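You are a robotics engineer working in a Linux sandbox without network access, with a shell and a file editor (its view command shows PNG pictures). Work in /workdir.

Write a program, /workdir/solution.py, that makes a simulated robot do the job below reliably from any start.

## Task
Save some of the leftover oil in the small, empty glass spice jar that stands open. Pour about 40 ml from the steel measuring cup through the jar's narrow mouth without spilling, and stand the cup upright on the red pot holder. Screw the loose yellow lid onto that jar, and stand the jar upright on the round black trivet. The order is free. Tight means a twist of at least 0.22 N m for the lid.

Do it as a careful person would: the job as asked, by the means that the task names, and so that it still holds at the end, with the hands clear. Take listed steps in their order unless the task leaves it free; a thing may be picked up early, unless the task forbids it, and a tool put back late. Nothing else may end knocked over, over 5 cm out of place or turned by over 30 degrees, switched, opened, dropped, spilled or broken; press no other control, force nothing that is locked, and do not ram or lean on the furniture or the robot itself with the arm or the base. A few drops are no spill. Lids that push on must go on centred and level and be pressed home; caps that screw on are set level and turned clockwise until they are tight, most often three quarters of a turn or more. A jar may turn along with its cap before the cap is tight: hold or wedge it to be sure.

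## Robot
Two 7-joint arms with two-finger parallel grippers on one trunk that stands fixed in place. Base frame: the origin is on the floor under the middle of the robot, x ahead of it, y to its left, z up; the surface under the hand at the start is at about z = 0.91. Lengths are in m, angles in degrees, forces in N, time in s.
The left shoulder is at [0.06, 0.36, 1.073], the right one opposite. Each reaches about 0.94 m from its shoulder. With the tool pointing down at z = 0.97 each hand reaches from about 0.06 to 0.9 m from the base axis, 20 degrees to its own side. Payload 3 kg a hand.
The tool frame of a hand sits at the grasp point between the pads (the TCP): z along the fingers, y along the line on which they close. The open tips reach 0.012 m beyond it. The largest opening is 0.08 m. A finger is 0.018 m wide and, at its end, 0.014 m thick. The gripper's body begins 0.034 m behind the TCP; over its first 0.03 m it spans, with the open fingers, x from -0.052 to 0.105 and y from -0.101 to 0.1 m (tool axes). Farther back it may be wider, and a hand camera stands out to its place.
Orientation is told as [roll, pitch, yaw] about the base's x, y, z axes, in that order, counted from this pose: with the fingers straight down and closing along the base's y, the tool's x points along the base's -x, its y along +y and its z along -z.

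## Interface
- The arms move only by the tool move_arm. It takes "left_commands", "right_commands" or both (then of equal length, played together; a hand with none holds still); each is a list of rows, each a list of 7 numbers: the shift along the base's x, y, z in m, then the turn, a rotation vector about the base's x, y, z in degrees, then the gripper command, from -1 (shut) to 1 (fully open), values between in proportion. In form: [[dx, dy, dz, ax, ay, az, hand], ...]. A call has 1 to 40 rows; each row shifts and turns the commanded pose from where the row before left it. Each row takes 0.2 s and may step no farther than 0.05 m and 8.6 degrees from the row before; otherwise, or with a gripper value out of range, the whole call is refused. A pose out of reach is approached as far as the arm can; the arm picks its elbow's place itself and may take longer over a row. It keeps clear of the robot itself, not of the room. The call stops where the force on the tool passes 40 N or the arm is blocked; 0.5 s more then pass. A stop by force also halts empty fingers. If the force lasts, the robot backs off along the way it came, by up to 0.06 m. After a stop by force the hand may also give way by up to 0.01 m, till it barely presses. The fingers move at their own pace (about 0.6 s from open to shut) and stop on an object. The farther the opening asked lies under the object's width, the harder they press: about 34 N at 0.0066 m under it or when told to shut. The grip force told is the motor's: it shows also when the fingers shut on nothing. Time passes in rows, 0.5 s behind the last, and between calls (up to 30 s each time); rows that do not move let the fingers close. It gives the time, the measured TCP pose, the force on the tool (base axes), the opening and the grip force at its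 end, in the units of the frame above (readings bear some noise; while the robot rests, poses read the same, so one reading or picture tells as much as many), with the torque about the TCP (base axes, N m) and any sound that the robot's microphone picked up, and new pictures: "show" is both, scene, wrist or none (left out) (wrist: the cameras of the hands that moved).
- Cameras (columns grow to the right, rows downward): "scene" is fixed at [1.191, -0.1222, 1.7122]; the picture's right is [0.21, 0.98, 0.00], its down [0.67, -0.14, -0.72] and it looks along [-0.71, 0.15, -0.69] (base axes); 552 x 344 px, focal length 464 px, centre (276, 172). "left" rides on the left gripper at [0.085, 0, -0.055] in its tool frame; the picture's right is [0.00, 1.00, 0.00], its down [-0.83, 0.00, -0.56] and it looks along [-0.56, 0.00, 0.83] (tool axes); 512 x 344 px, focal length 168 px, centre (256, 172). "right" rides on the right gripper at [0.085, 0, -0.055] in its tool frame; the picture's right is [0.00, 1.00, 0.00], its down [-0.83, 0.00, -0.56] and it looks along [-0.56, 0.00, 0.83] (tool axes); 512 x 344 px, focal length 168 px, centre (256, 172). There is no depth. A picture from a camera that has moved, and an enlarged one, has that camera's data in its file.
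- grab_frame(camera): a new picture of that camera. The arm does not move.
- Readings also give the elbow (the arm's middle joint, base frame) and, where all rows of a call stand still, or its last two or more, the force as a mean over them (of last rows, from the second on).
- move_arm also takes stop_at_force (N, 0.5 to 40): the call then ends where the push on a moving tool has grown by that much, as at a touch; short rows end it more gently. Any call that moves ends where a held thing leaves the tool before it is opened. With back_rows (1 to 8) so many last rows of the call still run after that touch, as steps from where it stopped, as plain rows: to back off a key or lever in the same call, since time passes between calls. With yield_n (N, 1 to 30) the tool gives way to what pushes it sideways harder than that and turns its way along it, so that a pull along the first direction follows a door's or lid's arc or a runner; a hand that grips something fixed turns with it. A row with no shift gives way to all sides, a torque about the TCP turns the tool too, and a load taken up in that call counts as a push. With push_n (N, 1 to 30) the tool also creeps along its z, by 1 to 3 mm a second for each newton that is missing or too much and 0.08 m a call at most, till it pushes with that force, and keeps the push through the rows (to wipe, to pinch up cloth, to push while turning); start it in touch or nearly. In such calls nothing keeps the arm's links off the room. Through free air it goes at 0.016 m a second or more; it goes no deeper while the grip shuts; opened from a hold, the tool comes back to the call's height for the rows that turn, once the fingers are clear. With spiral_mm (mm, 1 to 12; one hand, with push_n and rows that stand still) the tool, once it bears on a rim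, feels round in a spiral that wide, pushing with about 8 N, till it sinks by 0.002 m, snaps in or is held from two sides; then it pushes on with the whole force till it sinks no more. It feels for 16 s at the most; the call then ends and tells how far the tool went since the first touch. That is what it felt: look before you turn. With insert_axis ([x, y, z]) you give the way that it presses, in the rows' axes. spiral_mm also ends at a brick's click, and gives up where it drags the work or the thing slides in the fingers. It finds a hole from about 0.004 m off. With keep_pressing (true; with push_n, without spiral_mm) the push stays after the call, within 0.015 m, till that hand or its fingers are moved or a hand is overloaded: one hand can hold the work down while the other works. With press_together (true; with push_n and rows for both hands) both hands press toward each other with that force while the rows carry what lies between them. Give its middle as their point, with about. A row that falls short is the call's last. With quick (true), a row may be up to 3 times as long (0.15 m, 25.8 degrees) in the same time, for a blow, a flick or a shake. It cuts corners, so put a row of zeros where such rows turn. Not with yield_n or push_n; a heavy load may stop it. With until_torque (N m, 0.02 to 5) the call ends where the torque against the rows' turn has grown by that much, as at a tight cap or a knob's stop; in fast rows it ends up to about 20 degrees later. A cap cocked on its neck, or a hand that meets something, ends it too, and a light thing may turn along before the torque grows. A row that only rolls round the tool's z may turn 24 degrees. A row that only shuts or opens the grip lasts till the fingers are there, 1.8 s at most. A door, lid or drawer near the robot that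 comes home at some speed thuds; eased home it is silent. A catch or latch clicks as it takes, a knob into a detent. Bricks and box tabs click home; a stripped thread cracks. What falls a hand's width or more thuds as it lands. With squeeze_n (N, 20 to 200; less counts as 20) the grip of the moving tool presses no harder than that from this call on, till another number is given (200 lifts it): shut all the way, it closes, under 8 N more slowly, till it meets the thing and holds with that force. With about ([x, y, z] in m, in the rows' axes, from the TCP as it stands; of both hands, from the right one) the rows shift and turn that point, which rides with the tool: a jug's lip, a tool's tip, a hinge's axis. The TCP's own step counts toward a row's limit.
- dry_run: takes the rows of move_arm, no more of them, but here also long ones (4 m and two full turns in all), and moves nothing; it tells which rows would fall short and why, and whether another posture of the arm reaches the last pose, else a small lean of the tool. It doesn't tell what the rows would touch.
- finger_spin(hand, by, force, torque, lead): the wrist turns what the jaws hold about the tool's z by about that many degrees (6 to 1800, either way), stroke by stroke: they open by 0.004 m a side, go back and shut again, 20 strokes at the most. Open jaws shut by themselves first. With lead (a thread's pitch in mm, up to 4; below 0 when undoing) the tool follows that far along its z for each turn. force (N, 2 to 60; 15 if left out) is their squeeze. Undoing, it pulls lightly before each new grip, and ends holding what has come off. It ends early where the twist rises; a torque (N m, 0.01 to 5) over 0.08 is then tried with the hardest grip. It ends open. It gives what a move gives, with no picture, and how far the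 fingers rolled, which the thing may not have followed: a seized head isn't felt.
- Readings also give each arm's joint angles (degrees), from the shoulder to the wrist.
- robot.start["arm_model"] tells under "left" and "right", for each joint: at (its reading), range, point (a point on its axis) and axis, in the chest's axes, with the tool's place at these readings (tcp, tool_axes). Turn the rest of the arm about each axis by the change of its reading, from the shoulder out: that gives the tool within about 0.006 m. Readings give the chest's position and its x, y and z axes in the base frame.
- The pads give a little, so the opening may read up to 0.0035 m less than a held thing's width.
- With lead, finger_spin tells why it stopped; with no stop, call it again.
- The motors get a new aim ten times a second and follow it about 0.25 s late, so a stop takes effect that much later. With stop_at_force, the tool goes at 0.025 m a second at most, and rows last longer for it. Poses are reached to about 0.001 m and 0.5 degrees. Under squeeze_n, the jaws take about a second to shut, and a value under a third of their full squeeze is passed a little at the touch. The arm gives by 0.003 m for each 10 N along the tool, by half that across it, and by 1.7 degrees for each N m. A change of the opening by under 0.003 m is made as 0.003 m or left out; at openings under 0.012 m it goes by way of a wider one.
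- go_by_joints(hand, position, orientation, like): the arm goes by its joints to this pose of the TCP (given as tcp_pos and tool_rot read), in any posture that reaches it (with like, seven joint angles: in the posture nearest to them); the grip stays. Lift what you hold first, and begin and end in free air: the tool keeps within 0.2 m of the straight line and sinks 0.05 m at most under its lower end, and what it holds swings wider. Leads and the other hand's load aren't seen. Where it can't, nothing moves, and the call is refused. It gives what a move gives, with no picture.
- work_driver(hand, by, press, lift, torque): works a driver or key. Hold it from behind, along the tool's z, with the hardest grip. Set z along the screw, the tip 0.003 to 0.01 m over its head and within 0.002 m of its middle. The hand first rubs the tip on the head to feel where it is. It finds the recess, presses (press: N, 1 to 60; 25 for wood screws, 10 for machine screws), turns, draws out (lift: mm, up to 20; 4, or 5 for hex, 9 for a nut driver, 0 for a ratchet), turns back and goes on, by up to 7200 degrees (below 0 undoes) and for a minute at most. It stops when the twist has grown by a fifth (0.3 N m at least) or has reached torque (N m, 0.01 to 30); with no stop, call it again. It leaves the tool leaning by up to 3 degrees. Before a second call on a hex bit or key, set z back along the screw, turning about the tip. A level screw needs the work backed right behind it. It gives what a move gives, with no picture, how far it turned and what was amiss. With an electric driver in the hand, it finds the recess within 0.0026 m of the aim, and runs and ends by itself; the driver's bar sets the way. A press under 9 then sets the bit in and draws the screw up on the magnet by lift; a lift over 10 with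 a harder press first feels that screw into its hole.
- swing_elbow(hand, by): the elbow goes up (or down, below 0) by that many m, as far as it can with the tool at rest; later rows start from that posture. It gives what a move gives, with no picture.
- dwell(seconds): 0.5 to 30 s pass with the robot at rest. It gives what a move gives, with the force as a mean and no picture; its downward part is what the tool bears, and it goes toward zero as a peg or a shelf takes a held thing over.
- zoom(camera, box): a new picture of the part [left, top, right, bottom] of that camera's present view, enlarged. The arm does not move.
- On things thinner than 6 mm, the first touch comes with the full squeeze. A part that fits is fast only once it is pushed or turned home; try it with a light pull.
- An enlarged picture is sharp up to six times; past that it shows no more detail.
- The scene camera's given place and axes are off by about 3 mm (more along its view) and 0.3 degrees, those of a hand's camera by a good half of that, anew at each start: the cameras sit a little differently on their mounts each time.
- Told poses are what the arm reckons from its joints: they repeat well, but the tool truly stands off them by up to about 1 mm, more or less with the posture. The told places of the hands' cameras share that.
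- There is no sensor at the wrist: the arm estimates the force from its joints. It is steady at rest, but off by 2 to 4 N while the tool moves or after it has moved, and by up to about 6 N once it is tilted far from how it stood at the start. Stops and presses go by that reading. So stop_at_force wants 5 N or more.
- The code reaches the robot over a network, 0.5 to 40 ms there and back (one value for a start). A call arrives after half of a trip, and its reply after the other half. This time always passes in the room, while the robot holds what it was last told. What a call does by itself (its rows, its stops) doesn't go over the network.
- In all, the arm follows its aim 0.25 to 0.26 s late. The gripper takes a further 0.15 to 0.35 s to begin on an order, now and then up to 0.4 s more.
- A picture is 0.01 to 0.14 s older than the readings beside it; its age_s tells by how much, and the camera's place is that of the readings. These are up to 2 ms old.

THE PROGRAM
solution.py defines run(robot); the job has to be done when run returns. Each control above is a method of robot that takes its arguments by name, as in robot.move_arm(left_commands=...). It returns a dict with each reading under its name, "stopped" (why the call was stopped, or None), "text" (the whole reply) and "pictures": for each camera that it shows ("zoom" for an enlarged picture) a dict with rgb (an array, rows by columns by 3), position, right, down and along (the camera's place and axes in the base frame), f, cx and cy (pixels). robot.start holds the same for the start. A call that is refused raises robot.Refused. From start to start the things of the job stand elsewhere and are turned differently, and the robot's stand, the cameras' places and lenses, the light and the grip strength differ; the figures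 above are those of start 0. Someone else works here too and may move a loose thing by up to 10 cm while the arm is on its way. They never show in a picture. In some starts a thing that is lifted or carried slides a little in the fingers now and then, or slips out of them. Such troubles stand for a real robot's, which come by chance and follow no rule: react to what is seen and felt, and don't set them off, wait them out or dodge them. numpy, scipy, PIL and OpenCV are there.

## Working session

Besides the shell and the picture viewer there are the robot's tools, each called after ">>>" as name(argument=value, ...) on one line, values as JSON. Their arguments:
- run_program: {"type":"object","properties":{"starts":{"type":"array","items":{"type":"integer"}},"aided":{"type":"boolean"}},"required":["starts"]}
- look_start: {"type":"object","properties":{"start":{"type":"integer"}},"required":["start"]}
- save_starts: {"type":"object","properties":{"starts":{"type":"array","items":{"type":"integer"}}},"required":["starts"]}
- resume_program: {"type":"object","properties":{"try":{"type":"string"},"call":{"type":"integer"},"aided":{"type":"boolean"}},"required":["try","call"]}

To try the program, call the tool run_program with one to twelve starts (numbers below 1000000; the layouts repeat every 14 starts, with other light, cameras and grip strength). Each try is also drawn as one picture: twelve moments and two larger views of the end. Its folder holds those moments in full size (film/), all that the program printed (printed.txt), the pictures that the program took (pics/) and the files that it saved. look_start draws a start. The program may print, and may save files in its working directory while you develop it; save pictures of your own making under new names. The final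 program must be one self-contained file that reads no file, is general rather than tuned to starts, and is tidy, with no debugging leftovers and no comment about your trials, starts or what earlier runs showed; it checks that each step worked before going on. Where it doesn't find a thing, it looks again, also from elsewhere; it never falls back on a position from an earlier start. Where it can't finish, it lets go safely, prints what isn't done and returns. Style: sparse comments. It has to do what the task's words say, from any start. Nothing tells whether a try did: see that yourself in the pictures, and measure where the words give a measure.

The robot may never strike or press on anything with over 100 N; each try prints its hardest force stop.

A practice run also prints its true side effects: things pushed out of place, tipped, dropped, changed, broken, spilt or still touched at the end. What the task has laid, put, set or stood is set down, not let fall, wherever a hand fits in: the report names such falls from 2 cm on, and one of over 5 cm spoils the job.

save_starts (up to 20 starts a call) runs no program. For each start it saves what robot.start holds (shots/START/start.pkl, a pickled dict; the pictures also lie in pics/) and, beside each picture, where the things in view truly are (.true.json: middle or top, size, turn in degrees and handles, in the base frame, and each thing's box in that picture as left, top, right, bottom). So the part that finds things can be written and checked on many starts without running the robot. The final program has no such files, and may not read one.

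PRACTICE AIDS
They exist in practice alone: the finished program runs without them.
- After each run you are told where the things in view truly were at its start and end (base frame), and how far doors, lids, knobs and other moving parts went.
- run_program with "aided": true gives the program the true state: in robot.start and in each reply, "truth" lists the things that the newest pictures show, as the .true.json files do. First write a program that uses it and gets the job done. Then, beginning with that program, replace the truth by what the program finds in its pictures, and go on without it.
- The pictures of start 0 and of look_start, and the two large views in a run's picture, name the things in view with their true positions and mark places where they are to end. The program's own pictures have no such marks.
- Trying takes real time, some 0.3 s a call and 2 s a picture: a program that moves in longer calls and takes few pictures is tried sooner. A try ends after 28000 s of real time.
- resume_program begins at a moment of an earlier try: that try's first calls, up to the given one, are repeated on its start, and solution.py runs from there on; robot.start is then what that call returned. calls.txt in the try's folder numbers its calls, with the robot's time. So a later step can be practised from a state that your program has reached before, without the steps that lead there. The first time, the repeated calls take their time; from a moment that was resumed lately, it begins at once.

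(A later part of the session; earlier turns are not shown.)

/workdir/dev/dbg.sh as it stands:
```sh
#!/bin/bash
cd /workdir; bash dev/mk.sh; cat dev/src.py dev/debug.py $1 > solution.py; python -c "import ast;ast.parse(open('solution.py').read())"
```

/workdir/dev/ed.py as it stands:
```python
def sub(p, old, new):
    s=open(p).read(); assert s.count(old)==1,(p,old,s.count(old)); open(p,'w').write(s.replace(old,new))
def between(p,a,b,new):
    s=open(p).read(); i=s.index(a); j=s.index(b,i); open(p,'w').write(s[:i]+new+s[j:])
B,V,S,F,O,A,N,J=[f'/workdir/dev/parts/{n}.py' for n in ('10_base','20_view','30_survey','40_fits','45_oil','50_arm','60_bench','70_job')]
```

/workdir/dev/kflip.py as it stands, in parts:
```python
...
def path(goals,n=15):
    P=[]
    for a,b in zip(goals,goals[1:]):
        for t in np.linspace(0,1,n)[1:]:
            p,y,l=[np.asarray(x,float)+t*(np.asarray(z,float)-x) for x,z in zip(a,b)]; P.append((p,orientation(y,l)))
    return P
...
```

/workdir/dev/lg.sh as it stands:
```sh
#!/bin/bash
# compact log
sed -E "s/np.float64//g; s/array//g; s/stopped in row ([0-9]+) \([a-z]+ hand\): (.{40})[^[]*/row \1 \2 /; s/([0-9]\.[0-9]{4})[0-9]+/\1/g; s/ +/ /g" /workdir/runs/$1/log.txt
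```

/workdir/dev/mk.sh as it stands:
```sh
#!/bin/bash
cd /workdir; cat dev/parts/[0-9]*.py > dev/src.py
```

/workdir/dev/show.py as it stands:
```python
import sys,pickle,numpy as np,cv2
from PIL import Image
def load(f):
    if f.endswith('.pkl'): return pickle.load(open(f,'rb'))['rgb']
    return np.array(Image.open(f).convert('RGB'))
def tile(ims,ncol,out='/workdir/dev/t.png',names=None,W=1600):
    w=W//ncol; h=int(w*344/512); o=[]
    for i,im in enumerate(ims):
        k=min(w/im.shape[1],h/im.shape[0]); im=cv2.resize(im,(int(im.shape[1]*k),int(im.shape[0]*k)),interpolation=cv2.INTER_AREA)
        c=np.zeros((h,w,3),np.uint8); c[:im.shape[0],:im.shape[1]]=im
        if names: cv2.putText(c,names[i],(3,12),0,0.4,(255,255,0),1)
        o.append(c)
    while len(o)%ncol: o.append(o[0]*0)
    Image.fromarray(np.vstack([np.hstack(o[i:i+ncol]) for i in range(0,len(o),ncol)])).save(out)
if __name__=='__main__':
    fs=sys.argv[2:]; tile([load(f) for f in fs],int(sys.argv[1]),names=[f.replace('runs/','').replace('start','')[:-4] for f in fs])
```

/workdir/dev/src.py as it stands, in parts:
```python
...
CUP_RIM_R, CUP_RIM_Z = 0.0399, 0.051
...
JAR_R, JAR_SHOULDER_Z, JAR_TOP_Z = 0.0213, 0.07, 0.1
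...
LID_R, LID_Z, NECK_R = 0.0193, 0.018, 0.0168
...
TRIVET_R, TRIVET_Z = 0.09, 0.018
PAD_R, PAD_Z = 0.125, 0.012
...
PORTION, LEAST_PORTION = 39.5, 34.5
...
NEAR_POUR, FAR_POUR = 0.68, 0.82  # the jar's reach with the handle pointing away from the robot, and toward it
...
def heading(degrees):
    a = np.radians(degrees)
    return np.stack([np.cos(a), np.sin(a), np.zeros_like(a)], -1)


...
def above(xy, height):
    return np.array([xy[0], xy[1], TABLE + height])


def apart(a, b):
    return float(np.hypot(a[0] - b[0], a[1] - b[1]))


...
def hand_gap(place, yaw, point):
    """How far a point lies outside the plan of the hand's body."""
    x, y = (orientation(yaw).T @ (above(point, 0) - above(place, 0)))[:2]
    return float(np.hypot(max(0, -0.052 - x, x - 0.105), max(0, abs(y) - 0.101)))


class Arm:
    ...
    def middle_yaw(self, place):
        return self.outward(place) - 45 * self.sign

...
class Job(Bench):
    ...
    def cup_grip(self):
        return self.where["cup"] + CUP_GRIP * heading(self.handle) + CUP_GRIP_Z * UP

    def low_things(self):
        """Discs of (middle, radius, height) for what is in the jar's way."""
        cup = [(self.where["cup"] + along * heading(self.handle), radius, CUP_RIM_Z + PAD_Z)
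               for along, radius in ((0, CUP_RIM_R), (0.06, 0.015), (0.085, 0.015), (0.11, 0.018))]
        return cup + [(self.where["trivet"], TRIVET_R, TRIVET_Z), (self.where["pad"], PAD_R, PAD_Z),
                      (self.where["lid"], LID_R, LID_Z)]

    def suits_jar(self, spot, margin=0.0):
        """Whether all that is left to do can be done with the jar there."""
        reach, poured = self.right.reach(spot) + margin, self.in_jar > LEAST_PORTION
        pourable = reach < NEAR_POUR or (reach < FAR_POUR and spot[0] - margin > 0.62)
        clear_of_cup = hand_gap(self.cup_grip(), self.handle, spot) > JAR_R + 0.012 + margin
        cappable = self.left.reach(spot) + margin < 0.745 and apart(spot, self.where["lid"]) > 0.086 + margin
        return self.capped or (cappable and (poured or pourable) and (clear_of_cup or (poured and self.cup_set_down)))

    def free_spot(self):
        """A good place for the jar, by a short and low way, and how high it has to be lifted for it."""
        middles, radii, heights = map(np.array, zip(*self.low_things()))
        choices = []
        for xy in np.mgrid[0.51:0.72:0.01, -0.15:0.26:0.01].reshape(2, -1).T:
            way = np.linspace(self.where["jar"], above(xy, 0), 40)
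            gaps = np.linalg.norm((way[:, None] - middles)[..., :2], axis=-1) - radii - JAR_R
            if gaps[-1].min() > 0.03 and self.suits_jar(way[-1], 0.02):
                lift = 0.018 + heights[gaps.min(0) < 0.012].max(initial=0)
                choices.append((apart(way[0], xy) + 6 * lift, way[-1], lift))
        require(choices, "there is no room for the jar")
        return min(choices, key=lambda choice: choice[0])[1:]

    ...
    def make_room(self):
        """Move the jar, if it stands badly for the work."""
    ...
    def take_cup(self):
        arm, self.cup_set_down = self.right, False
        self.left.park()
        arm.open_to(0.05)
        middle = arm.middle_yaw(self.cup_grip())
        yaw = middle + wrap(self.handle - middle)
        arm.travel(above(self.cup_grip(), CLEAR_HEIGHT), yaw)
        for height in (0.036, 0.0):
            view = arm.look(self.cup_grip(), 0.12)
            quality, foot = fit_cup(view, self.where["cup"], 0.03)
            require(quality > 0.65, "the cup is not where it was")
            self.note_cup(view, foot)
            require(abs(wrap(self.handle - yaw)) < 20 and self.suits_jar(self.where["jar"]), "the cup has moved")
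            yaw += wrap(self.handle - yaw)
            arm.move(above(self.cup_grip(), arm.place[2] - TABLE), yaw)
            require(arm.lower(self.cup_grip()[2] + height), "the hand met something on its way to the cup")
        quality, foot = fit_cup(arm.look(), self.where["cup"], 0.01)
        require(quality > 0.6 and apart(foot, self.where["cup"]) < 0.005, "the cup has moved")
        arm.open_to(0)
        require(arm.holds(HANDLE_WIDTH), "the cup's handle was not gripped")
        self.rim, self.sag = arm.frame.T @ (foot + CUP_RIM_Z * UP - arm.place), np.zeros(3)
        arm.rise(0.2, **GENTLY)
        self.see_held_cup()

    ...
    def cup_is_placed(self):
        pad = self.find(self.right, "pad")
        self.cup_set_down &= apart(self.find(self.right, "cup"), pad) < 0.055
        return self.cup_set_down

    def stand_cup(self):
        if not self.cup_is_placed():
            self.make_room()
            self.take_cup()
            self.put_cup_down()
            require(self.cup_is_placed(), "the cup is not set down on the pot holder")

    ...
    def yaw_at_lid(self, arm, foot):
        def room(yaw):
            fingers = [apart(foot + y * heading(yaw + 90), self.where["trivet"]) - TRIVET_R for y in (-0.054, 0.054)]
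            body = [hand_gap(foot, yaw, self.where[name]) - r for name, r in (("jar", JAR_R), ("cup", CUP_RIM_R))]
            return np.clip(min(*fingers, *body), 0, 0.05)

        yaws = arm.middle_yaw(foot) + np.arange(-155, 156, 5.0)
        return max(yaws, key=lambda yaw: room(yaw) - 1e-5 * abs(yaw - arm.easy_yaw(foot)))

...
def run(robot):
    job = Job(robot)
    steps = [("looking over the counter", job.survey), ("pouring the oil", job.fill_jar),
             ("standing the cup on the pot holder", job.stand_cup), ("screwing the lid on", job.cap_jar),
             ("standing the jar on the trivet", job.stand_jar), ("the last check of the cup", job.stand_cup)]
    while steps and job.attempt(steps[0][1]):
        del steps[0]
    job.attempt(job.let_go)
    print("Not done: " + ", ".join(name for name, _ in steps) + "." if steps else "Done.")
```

```bash
cd /workdir && cat runs/056_start530022/printed.txt | cut -c1-200; sed -n 135,160p runs/056_start530022/calls.txt | cut -c1-150; cat > /tmp/t2.py <<'E'
import sys; sys.path.insert(0,'dev')
from src import *
class R: start={}
j=Job(R()); j.in_jar=39
j.where=dict(jar=above((0.699,0.018),0),cup=above((0.603,-0.031),0),lid=above((0.57,0.12),0),trivet=above((0.77,0.26),0),pad=above((0.63,-0.29),0))
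j.handle_votes[144]=1
print(j.suits_jar(j.where['jar']), j.free_spot())
E
python /tmp/t2.py
```

```text
Trouble: stopped in row 30 (right hand): the held thing left the tool.
The jar holds about 39 ml.
Trouble: the hand met something on its way to the cup.
Trouble: the hand met something on its way to the cup.
Trouble: the hand met something on its way to the cup.
Trouble: the hand met something on its way to the cup.
Trouble: the hand met something on its way to the cup.
Trouble: the hand met something on its way to the cup.
Trouble: the hand met something on its way to the cup.
Trouble: the hand met something on its way to the cup.
Not done: standing the cup on the pot holder, screwing the lid on, standing the jar on the trivet, the last check of the cup.
135 296.3 s move_arm
136 297.4 s move_arm
137 299.2 s move_arm
138 300.5 s move_arm
139 302.7 s go_by_joints
140 303.4 s move_arm
141 304.2 s move_arm
142 306.7 s go_by_joints
143 307.8 s move_arm
144 308.8 s dwell
145 308.8 s zoom
146 313.8 s move_arm
147 314.8 s dwell
148 314.8 s zoom
149 316.1 s move_arm
150 317.5 s move_arm
151 319.9 s go_by_joints
152 320.7 s move_arm
153 323.4 s go_by_joints
154 325.1 s move_arm
155 326.1 s dwell
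156 326.1 s grab_frame
157 327.1 s move_arm
158 328.6 s go_by_joints
159 329.6 s move_arm
160 330.6 s dwell
False (array([0.7 , 0.11, 0.91]), np.float64(0.018))
```

```bash
cd /workdir && cat > /tmp/e2.py <<'E'
import sys; sys.path.insert(0,'dev')
from ed import *
between(J,'    def low_things(self):','    def free_spot','''    def cup_discs(self):
        """The cup and its handle as discs of (middle, radius, height)."""
        return [(self.where["cup"] + along * heading(self.handle), radius, CUP_RIM_Z + PAD_Z)
                for along, radius in ((0, CUP_RIM_R), (0.06, 0.015), (0.085, 0.015), (0.11, 0.018))]

    def cup_is_free(self, jar, margin=0.0):
        """Whether the hand gets at the cup's handle with the open jar there."""
        return self.capped or hand_gap(self.cup_grip(), self.handle, jar) > JAR_R + 0.012 + margin

    def suits_jar(self, spot, margin=0.0):
        """Whether the jar can be filled and capped there."""
        reach = self.right.reach(spot) + margin
        pourable = reach < NEAR_POUR or (reach < FAR_POUR and spot[0] - margin > 0.62)
        return (self.left.reach(spot) + margin < 0.745 and apart(spot, self.where["lid"]) > 0.086 + margin
                and (self.in_jar > LEAST_PORTION or (pourable and self.cup_is_free(spot, margin))))

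''')
sub(J,'''        middles, radii, heights = map(np.array, zip(*self.low_things()))
''','''        discs = [*self.cup_discs(), (self.where["trivet"], TRIVET_R, TRIVET_Z), (self.where["pad"], PAD_R, PAD_Z),
                 (self.where["lid"], LID_R, LID_Z)]
        middles, radii, heights = map(np.array, zip(*discs))
''')
sub(J,'and self.suits_jar(self.where["jar"]), "the cup has moved")','and self.cup_is_free(self.where["jar"]), "the cup has moved")')
sub(J,'''        if not self.cup_is_placed():
            self.make_room()
''','''        """A cup that is hemmed in by the open jar waits till the jar is gone."""
        if not self.cup_is_placed() and self.cup_is_free(self.where["jar"]):
''')
sub(J,'''            body = [hand_gap(foot, yaw, self.where[name]) - r for name, r in (("jar", JAR_R), ("cup", CUP_RIM_R))]
''','''            body = [hand_gap(foot, yaw, middle) - radius for middle, radius, _ in tall]
''')
sub(J,'''        yaws = arm.middle_yaw(foot) + np.arange(-155, 156, 5.0)
''','''        tall = [*self.cup_discs(), (self.where["jar"], JAR_R, JAR_TOP_Z)]
        yaws = arm.middle_yaw(foot) + np.arange(-155, 156, 5.0)
''')
between(J,'    steps = [("looking over','    while steps','''    steps = [("looking over the counter", job.survey), ("pouring the oil", job.fill_jar),
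             ("checking the cup", job.stand_cup), ("screwing the lid on", job.cap_jar),
             ("standing the jar on the trivet", job.stand_jar), ("standing the cup on the pot holder", job.stand_cup)]
''')
E
python /tmp/e2.py && bash dev/dbg.sh && awk 'length>120' dev/src.py; python -m pyflakes dev/src.py 2>&1 | head
```

```text
python3.13: No module named pyflakes
```

>>> run_program(starts=[530017,530022,530015,640011,640013,640016])

```text
start 530017: the program ran to its end; ended at 501 s after 293 calls; force stops 0; side effects: none; picture: runs/059_start530017/film.png
truly, at the start (base frame, m): measuring cup middle [0.603, -0.022, 0.936], turned -140.0 degrees; paprika jar middle [0.794, 0.037, 0.96], turned -113.0 degrees; pot holder middle [0.63, -0.29, 0.916], turned 90.0 degrees; trivet top [0.729, 0.235, 0.928], turned -14.0 degrees; lid middle [0.59, -0.43, 1.004], turned 90.0 degrees; lid middle [0.57, 0.12, 0.919], turned 90.0 degrees; oregano jar middle [0.59, -0.43, 0.96], turned 90.0 degrees; trivet middle [0.729, 0.235, 0.919], turned -14.0 degrees
truly, at the end (base frame, m): measuring cup middle [0.647, -0.257, 0.947], turned 75.0 degrees; paprika jar middle [0.732, 0.232, 0.978], turned 70.0 degrees; pot holder middle [0.63, -0.29, 0.916], turned 90.0 degrees; trivet top [0.729, 0.235, 0.928], turned -13.0 degrees; lid middle [0.55, -0.75, 1.087], turned 90.0 degrees; pepper mill middle [0.53, -0.65, 1.0], turned 90.0 degrees; lid middle [0.59, -0.43, 1.004], turned 90.0 degrees; salt shaker middle [0.58, -0.57, 0.954], turned 90.0 degrees; oregano jar middle [0.59, -0.43, 0.96], turned 90.0 degrees; hot sauce bottle middle [0.55, -0.75, 1.001], turned 90.0 degrees
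truly, parts that move: heat dial turns from 0 (shut) to 180 (open) degrees: 0 at the start, 0 to 0 on the way, 0 at the end; kitchen timer's dial turns from 0 (shut) to 355 (open) degrees: 0 at the start, 0 to 0 on the way, 0 at the end
The jar holds about 41 ml.
The lid is turned on with about 0.46 N m.
Done.

start 530022: the program ran to its end; ended at 519 s after 297 calls; force stops 0; side effects: none; picture: runs/059_start530022/film.png
truly, at the start (base frame, m): measuring cup middle [0.583, -0.082, 0.936], turned -122.0 degrees; paprika jar middle [0.758, -0.015, 0.96], turned -18.0 degrees; pot holder middle [0.63, -0.29, 0.916], turned 90.0 degrees; trivet top [0.77, 0.26, 0.928], turned 64.0 degrees; lid middle [0.59, -0.43, 1.004], turned 90.0 degrees; oregano jar middle [0.59, -0.43, 0.96], turned 90.0 degrees; lid middle [0.57, 0.12, 0.919], turned 90.0 degrees; salt shaker middle [0.58, -0.57, 0.954], turned 90.0 degrees
truly, at the end (base frame, m): measuring cup middle [0.648, -0.262, 0.947], turned 76.0 degrees; paprika jar middle [0.771, 0.26, 0.978], turned 167.0 degrees; pot holder middle [0.63, -0.29, 0.916], turned 90.0 degrees; trivet top [0.77, 0.26, 0.928], turned 64.0 degrees; pepper mill middle [0.53, -0.65, 1.0], turned 90.0 degrees; lid middle [0.59, -0.43, 1.004], turned 90.0 degrees; salt shaker middle [0.58, -0.57, 0.954], turned 90.0 degrees; oregano jar middle [0.59, -0.43, 0.96], turned 90.0 degrees
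truly, parts that move: heat dial turns from 0 (shut) to 180 (open) degrees: 0 at the start, 0 to 0 on the way, 0 at the end; kitchen timer's dial turns from 0 (shut) to 355 (open) degrees: 0 at the start, 0 to 0 on the way, 0 at the end
The jar holds about 39 ml.
The lid is turned on with about 0.68 N m.
Done.

start 530015: the program ran to its end; ended at 652 s after 637 calls; force stops 0; side effects: spice jar tipped; picture: runs/059_start530015/film.png
truly, at the start (base frame, m): measuring cup middle [0.406, 0.008, 0.936], turned 162.0 degrees; paprika jar middle [0.386, 0.151, 0.96], turned 133.0 degrees; pot holder middle [0.484, -0.213, 0.916], turned -17.0 degrees; trivet top [0.629, 0.232, 0.928], turned -59.0 degrees; trivet middle [0.629, 0.232, 0.919], turned -59.0 degrees; lid middle [0.47, 0.12, 0.919], turned 90.0 degrees
truly, at the end (base frame, m): measuring cup middle [0.407, 0.003, 0.936], turned 159.0 degrees; pot holder middle [0.484, -0.213, 0.916], turned -17.0 degrees; trivet top [0.629, 0.232, 0.928], turned -59.0 degrees; lid middle [0.45, -0.75, 1.087], turned 90.0 degrees; lid middle [0.49, -0.43, 1.004], turned 90.0 degrees; pepper mill middle [0.43, -0.65, 1.0], turned 90.0 degrees; salt shaker middle [0.48, -0.57, 0.954], turned 90.0 degrees; oregano jar middle [0.49, -0.43, 0.96], turned 90.0 degrees; hot sauce bottle middle [0.45, -0.75, 1.001], turned 90.0 degrees
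truly, parts that move: heat dial turns from 0 (shut) to 180 (open) degrees: 0 at the start, 0 to 0 on the way, 0 at the end; kitchen timer's dial turns from 0 (shut) to 355 (open) degrees: 0 at the start, 0 to 0 on the way, 0 at the end
Trouble: the jar stands badly for the work.
Trouble: the jar was not found.
Trouble: the jar was not found.
Trouble: the jar was not found.
Trouble: the jar was not found.
Trouble: the jar was not found.
Trouble: the jar was not found.
Trouble: the jar was not found.
Not done: pouring the oil, checking the cup, screwing the lid on, standing the jar on the trivet, standing the cup on the pot holder.

start 640011: the program ran to its end; ended at 521 s after 305 calls; force stops 0; side effects: none; picture: runs/059_start640011/film.png
truly, at the start (base frame, m): measuring cup middle [0.679, -0.052, 0.936], turned 1.0 degrees; paprika jar middle [0.525, 0.224, 0.96], turned -126.0 degrees; pot holder middle [0.58, -0.29, 0.916], turned 90.0 degrees; trivet top [0.754, 0.271, 0.928], turned 148.0 degrees; lid middle [0.54, -0.43, 1.004], turned 90.0 degrees; lid middle [0.52, 0.12, 0.919], turned 90.0 degrees; oregano jar middle [0.54, -0.43, 0.96], turned 90.0 degrees; stoneware crock middle [1.0, -0.1, 1.043], turned -19.0 degrees
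truly, at the end (base frame, m): measuring cup middle [0.593, -0.264, 0.947], turned 75.0 degrees; paprika jar middle [0.754, 0.269, 0.978], turned 39.0 degrees; pot holder middle [0.58, -0.29, 0.916], turned 90.0 degrees; trivet top [0.754, 0.271, 0.928], turned 148.0 degrees; lid middle [0.5, -0.75, 1.087], turned 90.0 degrees; lid middle [0.54, -0.43, 1.004], turned 90.0 degrees; pepper mill middle [0.48, -0.65, 1.0], turned 90.0 degrees; salt shaker middle [0.53, -0.57, 0.954], turned 90.0 degrees; oregano jar middle [0.54, -0.43, 0.96], turned 90.0 degrees; hot sauce bottle middle [0.5, -0.75, 1.001], turned 90.0 degrees
truly, parts that move: heat dial turns from 0 (shut) to 180 (open) degrees: 0 at the start, 0 to 0 on the way, 0 at the end; kitchen timer's dial turns from 0 (shut) to 355 (open) degrees: 0 at the start, 0 to 0 on the way, 0 at the end
The jar holds about 41 ml.
The lid is turned on with about 0.71 N m.
Done.

start 640013: the program ran to its end; ended at 608 s after 580 calls; force stops 0; side effects: measuring cup tipped; spilled 53 ml or g; measuring cup was dropped, not set down; something was spilt; picture: runs/059_start640013/film.png
truly, at the start (base frame, m): measuring cup middle [0.406, 0.008, 0.936], turned 162.0 degrees; paprika jar middle [0.386, 0.151, 0.96], turned 133.0 degrees; pot holder middle [0.484, -0.213, 0.916], turned -17.0 degrees; trivet top [0.629, 0.232, 0.928], turned -59.0 degrees; trivet middle [0.629, 0.232, 0.919], turned -59.0 degrees; lid middle [0.47, 0.12, 0.919], turned 90.0 degrees; lid middle [0.49, -0.43, 1.004], turned 90.0 degrees
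truly, at the end (base frame, m): measuring cup middle [0.554, -0.084, 0.941], turned -131.0 degrees; paprika jar middle [0.568, 0.042, 0.96], turned 134.0 degrees; pot holder middle [0.484, -0.213, 0.916], turned -17.0 degrees; trivet top [0.629, 0.232, 0.928], turned -59.0 degrees; lid middle [0.45, -0.75, 1.087], turned 90.0 degrees; lid middle [0.49, -0.43, 1.004], turned 90.0 degrees; pepper mill middle [0.43, -0.65, 1.0], turned 90.0 degrees; salt shaker middle [0.48, -0.57, 0.954], turned 90.0 degrees; oregano jar middle [0.49, -0.43, 0.96], turned 90.0 degrees; hot sauce bottle middle [0.45, -0.75, 1.001], turned 90.0 degrees
truly, parts that move: heat dial turns from 0 (shut) to 180 (open) degrees: 0 at the start, 0 to 0 on the way, 0 at the end
Trouble: stopped in row 16 (right hand): the held thing left the tool.
Trouble: the cup was not found.
Trouble: the right hand did not get where it should.
Trouble: the cup was not found.
Trouble: the right hand did not get where it should.
Trouble: the cup was not found.
Trouble: the right hand did not get where it should.
Trouble: the cup was not found.
Not done: pouring the oil, checking the cup, screwing the lid on, standing the jar on the trivet, standing the cup on the pot holder.

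start 640016: the program ran to its end; ended at 521 s after 290 calls; force stops 0; side effects: none; picture: runs/059_start640016/film.png
truly, at the start (base frame, m): measuring cup middle [0.455, -0.063, 0.936], turned -36.0 degrees; paprika jar middle [0.717, 0.169, 0.96], turned 18.0 degrees; pot holder middle [0.58, -0.29, 0.916], turned 90.0 degrees; trivet top [0.49, 0.274, 0.928], turned -156.0 degrees; trivet middle [0.49, 0.274, 0.919], turned -156.0 degrees; lid middle [0.54, -0.43, 1.004], turned 90.0 degrees; lid middle [0.52, 0.12, 0.919], turned 90.0 degrees
truly, at the end (base frame, m): measuring cup middle [0.598, -0.262, 0.947], turned 75.0 degrees; paprika jar middle [0.496, 0.272, 0.978], turned -163.0 degrees; pot holder middle [0.58, -0.29, 0.916], turned 90.0 degrees; trivet top [0.49, 0.274, 0.928], turned -156.0 degrees; lid middle [0.54, -0.43, 1.004], turned 90.0 degrees; pepper mill middle [0.48, -0.65, 1.0], turned 90.0 degrees; lid middle [0.496, 0.272, 1.022], turned 127.0 degrees; salt shaker middle [0.53, -0.57, 0.954], turned 90.0 degrees; oregano jar middle [0.54, -0.43, 0.96], turned 90.0 degrees
truly, parts that move: kitchen timer's dial turns from 0 (shut) to 355 (open) degrees: 0 at the start, 0 to 0 on the way, 0 at the end; heat dial turns from 0 (shut) to 180 (open) degrees: 0 at the start, 0 to 0 on the way, 0 at the end
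The jar holds about 40 ml.
The lid is turned on with about 0.57 N m.
Done.
```

```bash
cd /workdir && bash dev/lg.sh 059_start530015 | sed -n '/>> make_room/,$p' | head -90 | cut -c1-210
```

```text
>> make_room []
>> find ['jar']
 ~ swing right [ 38 -6 3 114 0 72 42] -> [-31 -40 0 121 0 98 -30] [ 0.3297 -0.5198 1.2996] yaw -0 want -0 t=26
 ~ swing left [-31 -40 0 121 0 99 -31] -> [ 25 -17 1 117 0 80 26] [0.4704 0.1507 1.2098] yaw -0 want -0 t=30
[003] t=32 look left inspect at [0.471 0.1513 1.1104] yaw -0 q [ 25 -16 1 130 0 65 26] elb [0.05 0.36 1.4 ] {}
 fit_jar [0.04] -> (0.9934, ([0.3858, 0.1515, 0.91 ]))
<< find [0.3858 0.1515 0.91 ]
>> free_spot []
<< free_spot (([0.57, 0.03, 0.91]), (0.036))
>> take_jar []
[004] t=34 look left take_jar at [0.3853 0.1514 1.0917] yaw -0 q [ 27 -29 4 144 2 64 30] elb [-0.02 0.39 1.39] {}
 fit_jar [] -> (0.8263, ([0.3855, 0.1514, 0.91 ]))
[005] t=38 look left take_jar at [0.3862 0.1514 1.0427] yaw -0 q [ 27 -26 5 149 2 56 30] elb [-0. 0.38 1.39] {}
 fit_jar [] -> (0.7272, ([0.3853, 0.1513, 0.91 ]))
 . left open_to [0.0] {} at [0.3853 0.1512 1.0017] yaw -0.3 w 0.0340 g 34.6 F [-0.4 -1.2 2.3] Tz -0.12 -0.01 t=42
>> carry_jar [(0.036)]
>> see_held_jar []
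[006] t=43 look left see_held_jar at [0.3853 0.1512 1.0017] yaw -0 q [ 27 -23 5 153 3 49 29] elb [0.01 0.38 1.4 ] {}
 fit_jar [0.002] -> (0.2838, ([0.3869, 0.1511, 0.9097]))
 fit_jar [0.002] -> (0.3524, ([0.3874, 0.1509, 0.9057]))
 fit_jar [0.002] -> (0.3044, ([0.3899, 0.1512, 0.9017]))
<< see_held_jar 0.3524
>> see_held_jar []
[007] t=46 look left see_held_jar at [0.3845 0.152 1.038 ] yaw -0 q [ 27 -26 5 150 3 55 29] elb [-0. 0.38 1.39] {}
 fit_jar [0.002] -> (0.2200, ([0.3852, 0.1518, 0.9462]))
 fit_jar [0.002] -> (0.1731, ([0.3805, 0.1501, 0.9422]))
 fit_jar [0.002] -> (0.2813, ([0.3872, 0.1518, 0.9382]))
<< see_held_jar 0.2813
>> see_held_jar []
[008] t=49 look left see_held_jar at [0.4005 0.1407 1.0377] yaw -0 q [ 26 -22 5 147 3 55 30] elb [0.02 0.37 1.4 ] {}
 fit_jar [0.002] -> (0.2476, ([0.4014, 0.1405, 0.9457]))
 fit_jar [0.002] -> (0.2793, ([0.4017, 0.1406, 0.9417]))
 fit_jar [0.002] -> (0.2841, ([0.4042, 0.1406, 0.9377]))
<< see_held_jar 0.2841
>> see_held_jar []
[009] t=52 look left see_held_jar at [0.4162 0.1311 1.0375] yaw -0 q [ 26 -19 5 144 2 54 30] elb [0.03 0.36 1.4 ] {}
 fit_jar [0.002] -> (0.2336, ([0.4169, 0.1309, 0.9455]))
 fit_jar [0.002] -> (0.2790, ([0.4174, 0.131 , 0.9415]))
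 fit_jar [0.002] -> (0.2793, ([0.4198, 0.131 , 0.9375]))
<< see_held_jar 0.2793
 !! left move_arm row 5 the held thing left the tool; the comman ['stopped in row 5 (left hand): the held thing left the tool; the commanded pose is now the measured one'] [0.4324 0.1209 1.038 ] 0.0
 . left open_to [0.08] {} at [0.4324 0.121 1.0379] yaw -0.3 w 0.0800 g 0.0 F [-1.4 -1.8 -0.6] Tz -0.14 -0.01 t=56
>> find ['jar']
[010] t=60 look left inspect at [0.5176 0.1208 1.11 ] yaw -0 q [ 23 -7 3 120 0 66 26] elb [0.1 0.34 1.4 ] {}
 fit_jar [0.04] -> (0.9747, ([0.4259, 0.1253, 0.91 ]))
<< find [0.4259 0.1253 0.91 ]
TROUBLE the jar stands badly for the work
>> let_go []
 . right open_to [0.08] {} at [ 0.33 -0.5203 1.3006] yaw -0.1 w 0.0800 g 0.0 F [-0.1 -1.4 -0.4] Tz -0.17 0.02 t=62
 . left open_to [0.08] {} at [0.5176 0.1208 1.11 ] yaw -0.3 w 0.0800 g 0.0 F [ 0. 0.6 -0.2] Tz -0.18 0.03 t=62
 ~ swing left [ 23 -7 3 120 0 66 26] -> [-30 -40 0 121 0 98 -31] [0.3298 0.5204 1.3002] yaw -0 want -0 t=66
>> find ['jar']
 ~ swing left [-30 -40 0 121 0 99 -31] -> [ 25 -9 1 109 0 80 26] [0.5108 0.1248 1.2099] yaw -0 want -0 t=70
[011] t=72 look left inspect at [0.5109 0.1253 1.1105] yaw -0 q [ 25 -8 2 122 0 65 26] elb [0.09 0.34 1.4 ] {}
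 fit_jar [0.04] -> (0.9917, ([0.4262, 0.125 , 0.91 ]))
<< find [0.4262 0.125 0.91 ]
>> find ['cup']
 ~ swing left [ 25 -8 2 122 0 65 26] -> [-30 -40 0 121 0 98 -31] [0.3297 0.5204 1.2996] yaw -0 want -0 t=76
 ~ swing right [-30 -40 0 121 0 98 -30] -> [ 40 -6 2 105 0 80 42] [ 0.4476 -0.0043 1.2102] yaw 0 want -0 t=80
[012] t=82 look right inspect at [ 0.4479 -0.0055 1.1498] yaw 0 q [ 39 -6 2 114 0 71 42] elb [ 0.09 -0.33 1.4 ] {}
 fit_cup [0.04] -> (0.9027, ([ 0.4483, -0.0043, 0.91 ]))
<< find [ 0.4483 -0.0043 0.91 ]
>> make_room []
>> find ['jar']
 ~ swing right [ 39 -6 2 114 0 71 42] -> [-30 -40 0 121 0 98 -30] [ 0.3296 -0.5205 1.3002] yaw 0 want 0 t=86
 ~ swing left [-30 -40 0 121 0 99 -31] -> [ 26 -9 1 108 0 80 27] [0.5108 0.1238 1.2096] yaw -0 want -0 t=89
[013] t=91 look left inspect at [0.5117 0.1249 1.1106] yaw -0 q [ 25 -8 1 122 0 65 27] elb [0.09 0.34 1.4 ] {}
 fit_jar [0.04] -> (0.9911, ([0.4265, 0.1253, 0.91 ]))
<< find [0.4265 0.1253 0.91 ]
>> free_spot []
<< free_spot (([0.57, 0.03, 0.91]), (0.036))
>> take_jar []
[014] t=94 look left take_jar at [0.4271 0.1249 1.0913] yaw -0 q [ 27 -20 4 137 1 63 31] elb [0.03 0.37 1.4 ] {}
 fit_jar [] -> (0.8613, ([0.4264, 0.1252, 0.91 ]))
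[015] t=98 look left take_jar at [0.4262 0.1256 1.0425] yaw -0 q [ 27 -17 4 141 2 55 30] elb [0.04 0.36 1.4 ] {}
 fit_jar [] -> (0.7143, ([0.4257, 0.125 , 0.91 ]))
 . left open_to [0.0] {} at [0.425 0.1249 1.0022] yaw -0.4 w 0.0336 g 35.2 F [ 0.9 -1.4 1.9] Tz 0.01 -0.01 t=102
>> carry_jar [(0.036)]
>> see_held_jar []
[016] t=102 look left see_held_jar at [0.425 0.1249 1.0022] yaw -0 q [ 27 -14 5 145 1 48 31] elb [0.06 0.35 1.4 ] {}
 fit_jar [0.002] -> (0.3549, ([0.4277, 0.1249, 0.9102]))
 fit_jar [0.002] -> (0.3502, ([0.428 , 0.1247, 0.9062]))
 fit_jar [0.002] -> (0.2649, ([0.4296, 0.125 , 0.9022]))
<< see_held_jar 0.3549
>> see_held_jar []
[017] t=106 look left see_held_jar at [0.4251 0.1249 1.0377] yaw -0 q [ 27 -17 5 142 1 54 31] elb [0.04 0.36 1.4 ] {}
 fit_jar [0.002] -> (0.1360, ([0.4261, 0.1247, 0.9459]))
 fit_jar [0.002] -> (0.2384, ([0.429 , 0.1249, 0.9419]))
 fit_jar [0.002] -> (0.2717, ([0.429 , 0.1248, 0.9379]))
<< see_held_jar 0.2717
```

```bash
cd /workdir && bash dev/lg.sh 059_start640013 | sed -n '/>> take_cup/,$p' | head -30 | cut -c1-210; for s in 530017 530022 640011 640013 640016; do echo $s; grep -h "<< see_held_jar\|<< free_spot" runs/059_start$s/log.txt | sed -E 's/<< see_held_jar//; s/(\.[0-9]{2})[0-9]+/\1/g' | tr '\n' ' '; echo; done
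```

```text
>> take_cup []
 ~ swing left [ 23 -5 11 119 1 66 -158] -> [ -27 -40 -1 121 -1 98 -158] [0.3297 0.52 1.3 ] yaw -130 want -129 t=94
 . right open_to [0.05] {} at [ 0.33 -0.5197 1.2998] yaw -0.1 w 0.0499 g 0.1 F [ 0. -0.2 0.8] Tz -0.02 0.13 t=96
 ~ swing right [-31 -40 0 121 0 98 -30] -> [ 48 -11 0 110 0 80 -114] [0.3944 0.0118 1.2101] yaw 163 want 162 t=99
[020] t=101 look right take_cup at [0.3953 0.0117 1.0804] yaw 162 q [ 48 -8 0 126 0 61 -114] elb [ 0.08 -0.33 1.4 ] {}
 fit_cup [0.03] -> (0.9590, ([ 0.4455, -0.0045, 0.91 ]))
 . right lower [0.995] {} at [0.3939 0.0118 0.9948] yaw 162.5 w 0.0499 g 0.0 F [0.4 0.7 2.6] Tz -0.2 0.15 t=106
[021] t=107 look right take_cup at [0.3939 0.0119 0.995 ] yaw 163 q [ 47 -2 0 133 0 48 -114] elb [ 0.11 -0.31 1.39] {}
 fit_cup [0.03] -> (0.9021, ([ 0.4463, -0.0043, 0.91 ]))
 . right lower [0.959] {} at [0.3946 0.0122 0.9596] yaw 162.5 w 0.0499 g 0.1 F [ 1.2 -0.1 3. ] Tz -0.19 0.16 t=110
[022] t=111 look right take_cup at [0.3946 0.0122 0.9593] yaw 162 q [ 47 1 0 135 0 43 -114] elb [ 0.12 -0.29 1.39] {}
 fit_cup [0.01] -> (0.8753, ([ 0.4453, -0.005 , 0.91 ]))
 . right open_to [0.0] {} at [0.3946 0.0122 0.9593] yaw 162.4 w 0.0168 g 29.0 F [ 0.8 -0.4 3. ] Tz -0.17 0.14 t=112
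[023] t=116 look right see_held_cup at [0.3948 0.0115 1.1093] yaw 162 q [ 46 -9 1 123 0 66 -115] elb [ 0.08 -0.34 1.4 ] {}
 fit_held_cup [] -> (0.8476, ([ 0.0536, 0. , -0.0006]), ([ 0. , -1.061, 0. ]))
>> pour []
 !! right move_arm row 16 the held thing left the tool; the comman ['stopped in row 16 (right hand): the held thing left the tool; the commanded pose is now the measured one'] [0.5647 0.0528 1.1072] 0.0
TROUBLE stopped in row 16 (right hand): the held thing left the tool
>> let_go []
 . right open_to [0.08] {} at [0.5649 0.0525 1.1072] yaw 162.5 w 0.0800 g 0.1 F [-0.1 -0.5 1.2] Tz -0.2 -0.05 t=123
 ~ swing right [ 44 17 -5 90 1 72 -124] -> [ -27 -40 -1 121 -1 98 -158] [ 0.33 -0.5202 1.2995] yaw 129 want 129 t=127
 . left open_to [0.08] {} at [0.3304 0.52 1.2999] yaw -129.5 w 0.0796 g 0.1 F [ 0.4 -0.1 -1.4] Tz -0.02 0.1 t=128
>> find ['jar']
 ~ swing left [ -27 -40 -1 121 -1 98 -158] -> [ 33 -7 1 106 0 80 -157] [0.4872 0.0575 1.2099] yaw -192 want -192 t=131
[024] t=133 look left inspect at [0.4882 0.0583 1.1103] yaw -192 q [ 33 -5 1 119 0 66 -157] elb [0.1 0.33 1.4 ] {}
 fit_jar [0.04] -> (0.9869, ([0.5685, 0.0423, 0.91 ]))
<< find [0.5685 0.0423 0.91 ]
>> find ['cup']
 ~ swing left [ 33 -5 1 119 0 66 -157] -> [ -27 -40 -2 121 -1 98 -158] [0.3302 0.5201 1.3002] yaw -129 want -129 t=137
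 ~ swing right [ -27 -40 -2 121 -1 98 -158] -> [ 43 -6 -1 105 0 80 -86] [ 0.4454 -0.0038 1.2099] yaw 129 want 129 t=140
530017
<< free_spot (array([0.71, 0.08, 0.91]), np.float64(0.01))  0.63  0.71  0.71  0.70  0.69  0.72  0.61 
530022
<< free_spot (array([0.7 , 0.02, 0.91]), np.float64(0.01))  0.51  0.71  0.71  0.71  0.59  0.55 
640011
<< free_spot (array([0.65, 0.16, 0.91]), np.float64(0.01))  0.35  0.36  0.35  0.34  0.33  0.34  0.35  0.37  0.36  0.37 
640013
<< free_spot (array([0.57, 0.04, 0.91]), np.float64(0.03))  0.32  0.29  0.31  0.28  0.28  0.32  0.30  0.29  0.31  0.31  0.31  0.31  0.30 
640016
<< free_spot (array([0.68, 0.14, 0.91]), np.float64(0.01))  0.43  0.41  0.37  0.38  0.37 
```

```bash
cd /workdir && bash dev/lg.sh 059_start530015 | sed -n '/^\[017\]/,$p' | grep -v "fit_jar \[0.002\|>> see_held" | head -40 | cut -c1-210; python dev/show.py 4 runs/059_start530015/0{06,07,09,16,17,18,19,20,21,22,23,24}*.pkl
```

```text
[017] t=106 look left see_held_jar at [0.4251 0.1249 1.0377] yaw -0 q [ 27 -17 5 142 1 54 31] elb [0.04 0.36 1.4 ] {}
<< see_held_jar 0.2717
[018] t=109 look left see_held_jar at [0.4411 0.1143 1.0378] yaw -0 q [ 27 -14 5 139 1 54 31] elb [0.06 0.35 1.4 ] {}
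<< see_held_jar 0.2826
[019] t=112 look left see_held_jar at [0.4573 0.1034 1.0387] yaw -0 q [ 26 -10 5 135 1 54 31] elb [0.08 0.34 1.4 ] {}
<< see_held_jar 0.1983
 !! left move_arm row 5 the held thing left the tool; the comman ['stopped in row 5 (left hand): the held thing left the tool; the commanded pose is now the measured one'] [0.4734 0.0937 1.0398] 0.0
 !! left move_arm None ['heard: thud, thud'] [0.4734 0.0937 1.04 ] 0.0796
 . left open_to [0.08] {} at [0.4734 0.0937 1.04 ] yaw -0.4 w 0.0796 g 0.1 F [ 0.5 -1.7 -0.6] Tz -0.04 0.09 t=116
>> find ['jar']
[020] t=120 look left inspect at [0.5582 0.0926 1.1095] yaw -0 q [ 24 1 4 111 0 67 28] elb [0.14 0.32 1.39] {}
 fit_jar [0.04] -> (0.0966, ([0.4699, 0.1225, 0.91 ]))
[021] t=122 look left inspect at [0.5557 0.1214 1.1106] yaw -0 q [ 22 -1 2 113 0 67 25] elb [0.13 0.33 1.39] {}
 fit_jar [0.04] -> (0.1025, ([0.4702, 0.1298, 0.91 ]))
[022] t=123 look left guesses at [0.5557 0.1214 1.1106] yaw -0 q [ 22 -1 2 113 0 67 25] elb [0.13 0.33 1.39] {}
 candidates ['jar'] -> [(0.4492, ([ 0.465, -0.01 ])), (0.3971, ([0.5875, 0.15 ])), (0.3608, ([0.5375, 0.205 ]))]
[023] t=126 look left inspect at [ 0.5491 -0.0099 1.1103] yaw -0 q [ 29 9 8 100 -1 69 37] elb [0.17 0.28 1.37] {}
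 fit_jar [0.04] -> (0.0981, ([ 0.4463, -0.0248, 0.91 ]))
[024] t=128 look left inspect at [ 0.5322 -0.0251 1.1096] yaw -0 q [ 30 9 9 100 -1 70 40] elb [0.17 0.28 1.37] {}
 fit_jar [0.04] -> (0.1412, ([ 0.4524, -0.0125, 0.91 ]))
 ~ swing left [ 30 9 9 100 -1 70 40] -> [ 21 -22 0 108 0 94 21] [0.4499 0.2003 1.3 ] yaw -0 want 0 t=132
[025] t=133 look left guesses at [0.4501 0.1998 1.3 ] yaw -0 q [ 21 -22 0 108 0 94 21] elb [0.02 0.38 1.4 ] {}
 ~ swing left [ 21 -22 0 108 0 94 21] -> [36 11 3 70 0 98 40] [ 0.52 -0.0192 1.3 ] yaw 0 want 0 t=136
[026] t=138 look left guesses at [ 0.5199 -0.0203 1.3001] yaw 0 q [36 11 3 70 0 98 40] elb [0.17 0.27 1.37] {}
 candidates ['jar'] -> [(0.6144, ([0.3275, 0.2575])), (0.5955, ([0.3375, 0.1925])), (0.5929, ([0.3 , 0.1125]))]
 ~ swing left [36 11 3 70 0 98 40] -> [ 15 -34 0 131 0 83 16] [0.4123 0.2584 1.2102] yaw 0 want 0 t=141
[027] t=144 look left inspect at [0.4125 0.2563 1.1098] yaw 0 q [ 15 -34 0 145 0 68 16] elb [-0.04 0.39 1.38] {}
 fit_jar [0.04] -> (0.0, ([0.2889, 0.2259, 0.91 ]))
[028] t=146 look left inspect at [0.3739 0.227 1.1096] yaw 0 q [ 17 -39 4 149 2 70 20] elb [-0.07 0.4 1.37] {}
 fit_jar [0.04] -> (0.2101, ([0.26 , 0.1963, 0.91 ]))
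[029] t=149 look left inspect at [0.4227 0.1927 1.1107] yaw 0 q [ 17 -27 6 140 3 67 22] elb [-0.01 0.37 1.39] {}
 fit_jar [0.04] -> (0.0, ([0.2969, 0.1669, 0.91 ]))
[030] t=151 look left inspect at [0.3817 0.167 1.1098] yaw 0 q [ 20 -32 9 144 5 68 26] elb [-0.04 0.38 1.38] {}
 fit_jar [0.04] -> (0.1571, ([0.2697, 0.1427, 0.91 ]))
[031] t=153 look left inspect at [0.3851 0.1123 1.1099] yaw 0 q [ 21 -26 13 139 7 67 31] elb [-0.01 0.37 1.39] {}
 fit_jar [0.04] -> (0.0, ([0.2644, 0.0829, 0.91 ]))
[032] t=155 look left inspect at [0.3494 0.0832 1.1101] yaw 0 q [ 24 -28 17 140 8 67 36] elb [-0.03 0.37 1.39] {}
 fit_jar [0.04] -> (0.1887, ([0.2408, 0.0604, 0.91 ]))
 ~ swing left [ 24 -28 17 140 8 67 36] -> [ 5 -18 1 104 0 93 47] [0.4999 0.3005 1.3004] yaw 40 want 40 t=158
[033] t=160 look left guesses at [0.5 0.2989 1.2995] yaw 40 q [ 5 -18 2 104 0 93 47] elb [0.04 0.36 1.4 ] {}
```

View /workdir/dev/t.png

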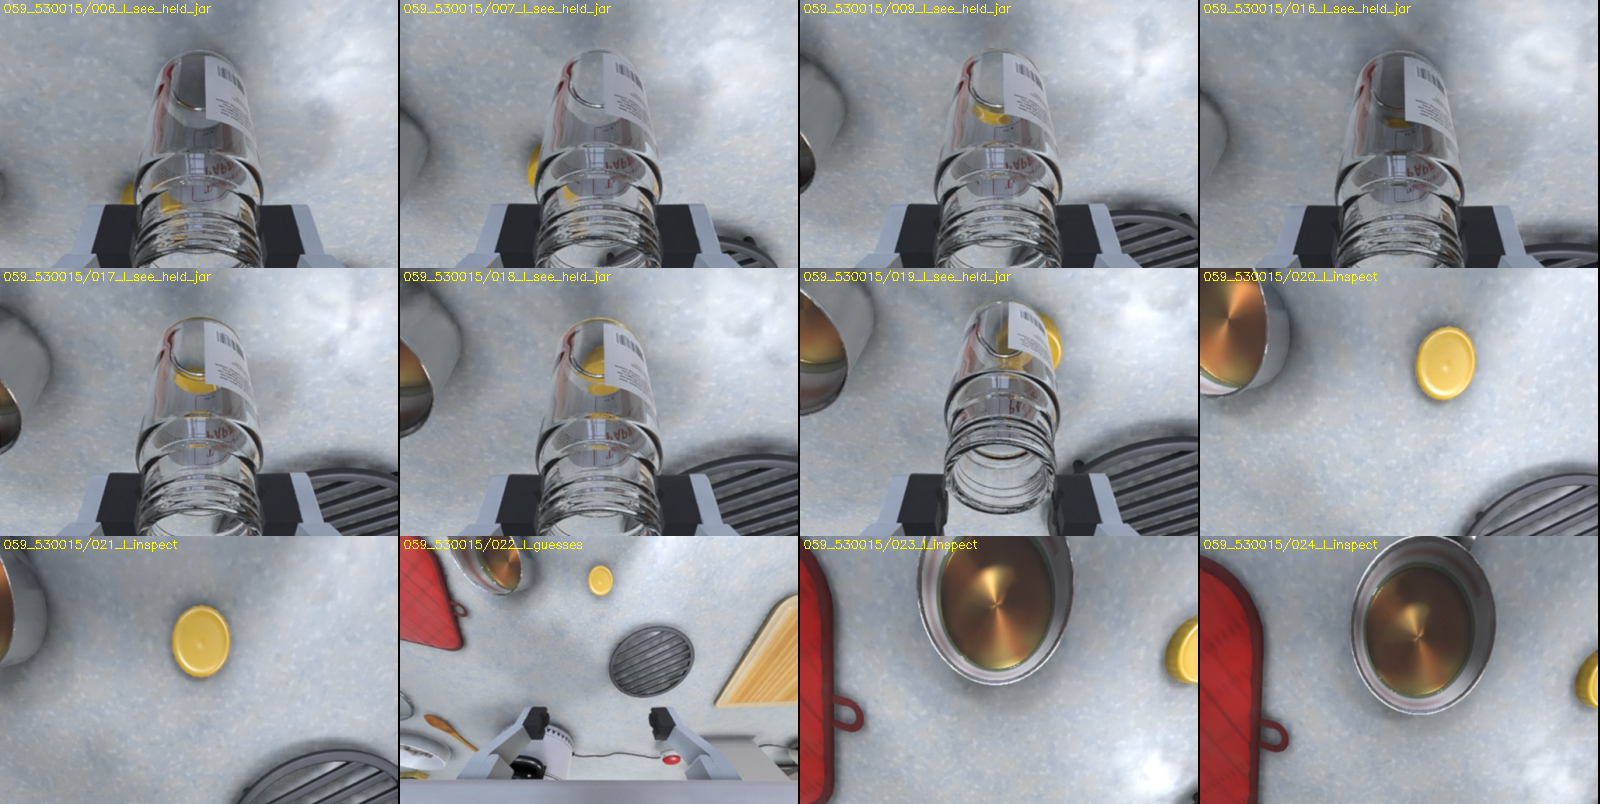

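```bash
cd /workdir && for s in 530017 530022 640011 640013 640016; do echo $s; bash dev/lg.sh 059_start$s | sed -n '/>> take_jar/,/>> find/p' | grep -E "open_to \[0.0\]|fit_jar \[0.002|<< see_held|lower" | sed -E 's/ fit_jar \[0.002\] -> \((0\.[0-9]{2})[0-9]*, \(\[([0-9.]+) *, ([-0-9. ]+), ([0-9.]+) *\]\)\)/\1/; s/<< see_held_jar.*/|/' | tr '\n' ' ' | cut -c1-700; echo; done; python dev/show.py 6 $(for s in 640011 640013 640016; do ls runs/059_start$s/*see_held_jar.pkl | sed -n '1,4p;$p' ; ls runs/059_start$s/*see_held_jar.pkl | tail -2 | head -1; done)
```

```text
530017
 . left open_to [0.0] {} at [0.7937 0.0373 1.0025] yaw -203.8 w 0.0350 g 27.8 F [-1.2 -0.2 1. ] Tz 0.01 -0.1 t=46 0.63 0.54 0.43 | 0.32 0.71 0.47 | 0.35 0.71 0.46 | 0.38 0.70 0.45 | 0.33 0.69 0.46 | 0.28 0.72 0.47 | 0.37 0.61 0.47 |  . left lower [0.997] {'force': 5} at [0.7102 0.0798 1.0052] yaw -203.8 w 0.0332 g 28.4 F [ 0. -0.4 -0.2] Tz 0.03 -0.1 t=65  . left lower [0.997] {'force': 5} at [0.7102 0.0799 1.0052] yaw -203.8 w 0.0332 g 27.7 F [ 0.1 -0.3 -0.5] Tz 0.06 -0.12 t=66 

530022
 . left open_to [0.0] {} at [ 0.7589 -0.014 1.0029] yaw -208.2 w 0.0335 g 32.1 F [-0.9 -0.8 0.3] Tz 0.14 0.09 t=50  fit_jar [0.002] -> (0.4377, ([ 0.7593, -0.015 , 0.9109]))  fit_jar [0.002] -> (0.5198, ([ 0.758 , -0.0139, 0.9069]))  fit_jar [0.002] -> (0.3751, ([ 0.7563, -0.013 , 0.9029])) |  fit_jar [0.002] -> (0.4073, ([ 0.7597, -0.015 , 0.9279]))  fit_jar [0.002] -> (0.7161, ([ 0.7582, -0.0139, 0.9239]))  fit_jar [0.002] -> (0.4673, ([ 0.7567, -0.0131, 0.9199])) |  fit_jar [0.002] -> (0.4156, ([ 0.7454, -0.0064, 0.9274]))  fit_jar [0.002] -> (0.7190, ([ 0.7439, -0.0051, 0.9234]))  fit_jar [0.002] -> (0.4563, ([ 0.7426, -0.0044, 0.9194])) | 0.39 0.71 0.47 | 0.25 0.59 0.56 | 0.26 0.52 0.55

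640011
 . left open_to [0.0] {} at [0.5242 0.2243 1.002 ] yaw -0.1 w 0.0348 g 24.0 F [-1.4 -0.3 2.7] Tz 0.0 -0.03 t=42 0.34 0.35 0.22 | 0.31 0.36 0.24 | 0.32 0.35 0.24 | 0.29 0.34 0.23 | 0.33 0.33 0.23 | 0.32 0.34 0.22 | 0.34 0.35 0.22 | 0.36 0.37 0.22 | 0.36 0.36 0.25 | 0.35 0.37 0.23 |  . left lower [0.997] {'force': 5} at [0.6506 0.1606 1.0022] yaw -0.1 w 0.0348 g 23.9 F [-0.9 -0.2 2.3] Tz 0.01 -0.04 t=69 

640013
 . left open_to [0.0] {} at [0.3864 0.1505 1.0037] yaw 0.1 w 0.0331 g 28.6 F [0.5 0.6 4.2] Tz -0.18 0.01 t=41 0.26 0.30 0.32 | 0.11 0.20 0.29 | 0.16 0.25 0.31 | 0.20 0.28 0.28 | 0.18 0.28 0.26 | 0.17 0.27 0.32 | 0.18 0.30 0.28 | 0.15 0.27 0.29 | 0.17 0.29 0.31 | 0.13 0.25 0.31 | 0.19 0.27 0.31 | 0.15 0.26 0.31 | 0.15 0.25 0.30 |  . left lower [0.997] {'force': 5} at [0.5706 0.0395 1.0054] yaw -0.1 w 0.0322 g 28.8 F [-0.4 0.9 1.3] Tz -0.11 0.01 t=77  . left lower [0.997] {'force': 5} at [0.5706 0.0396 1.0054] yaw -0.1 w 0.0322 g 29.4 F [-0.4 0.9 1.4] Tz -0.13 0.02 t=78 

640016
 . left open_to [0.0] {} at [0.7165 0.169 1.0019] yaw -176.1 w 0.0343 g 24.7 F [-0.4 -0.6 3.8] Tz 0.0 -0.27 t=48 0.43 0.30 0.27 | 0.35 0.41 0.21 | 0.31 0.37 0.23 | 0.36 0.38 0.22 | 0.35 0.37 0.21 |  . left lower [0.997] {'force': 5} at [0.6804 0.1394 1.0054] yaw -176.1 w 0.0322 g 24.8 F [0. 0.3 0.9] Tz 0.03 -0.19 t=61  . left lower [0.997] {'force': 5} at [0.6804 0.1394 1.0054] yaw -176.1 w 0.0322 g 24.8 F [-0.1 -0.1 1.1] Tz 0.03 -0.1 t=62 
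```

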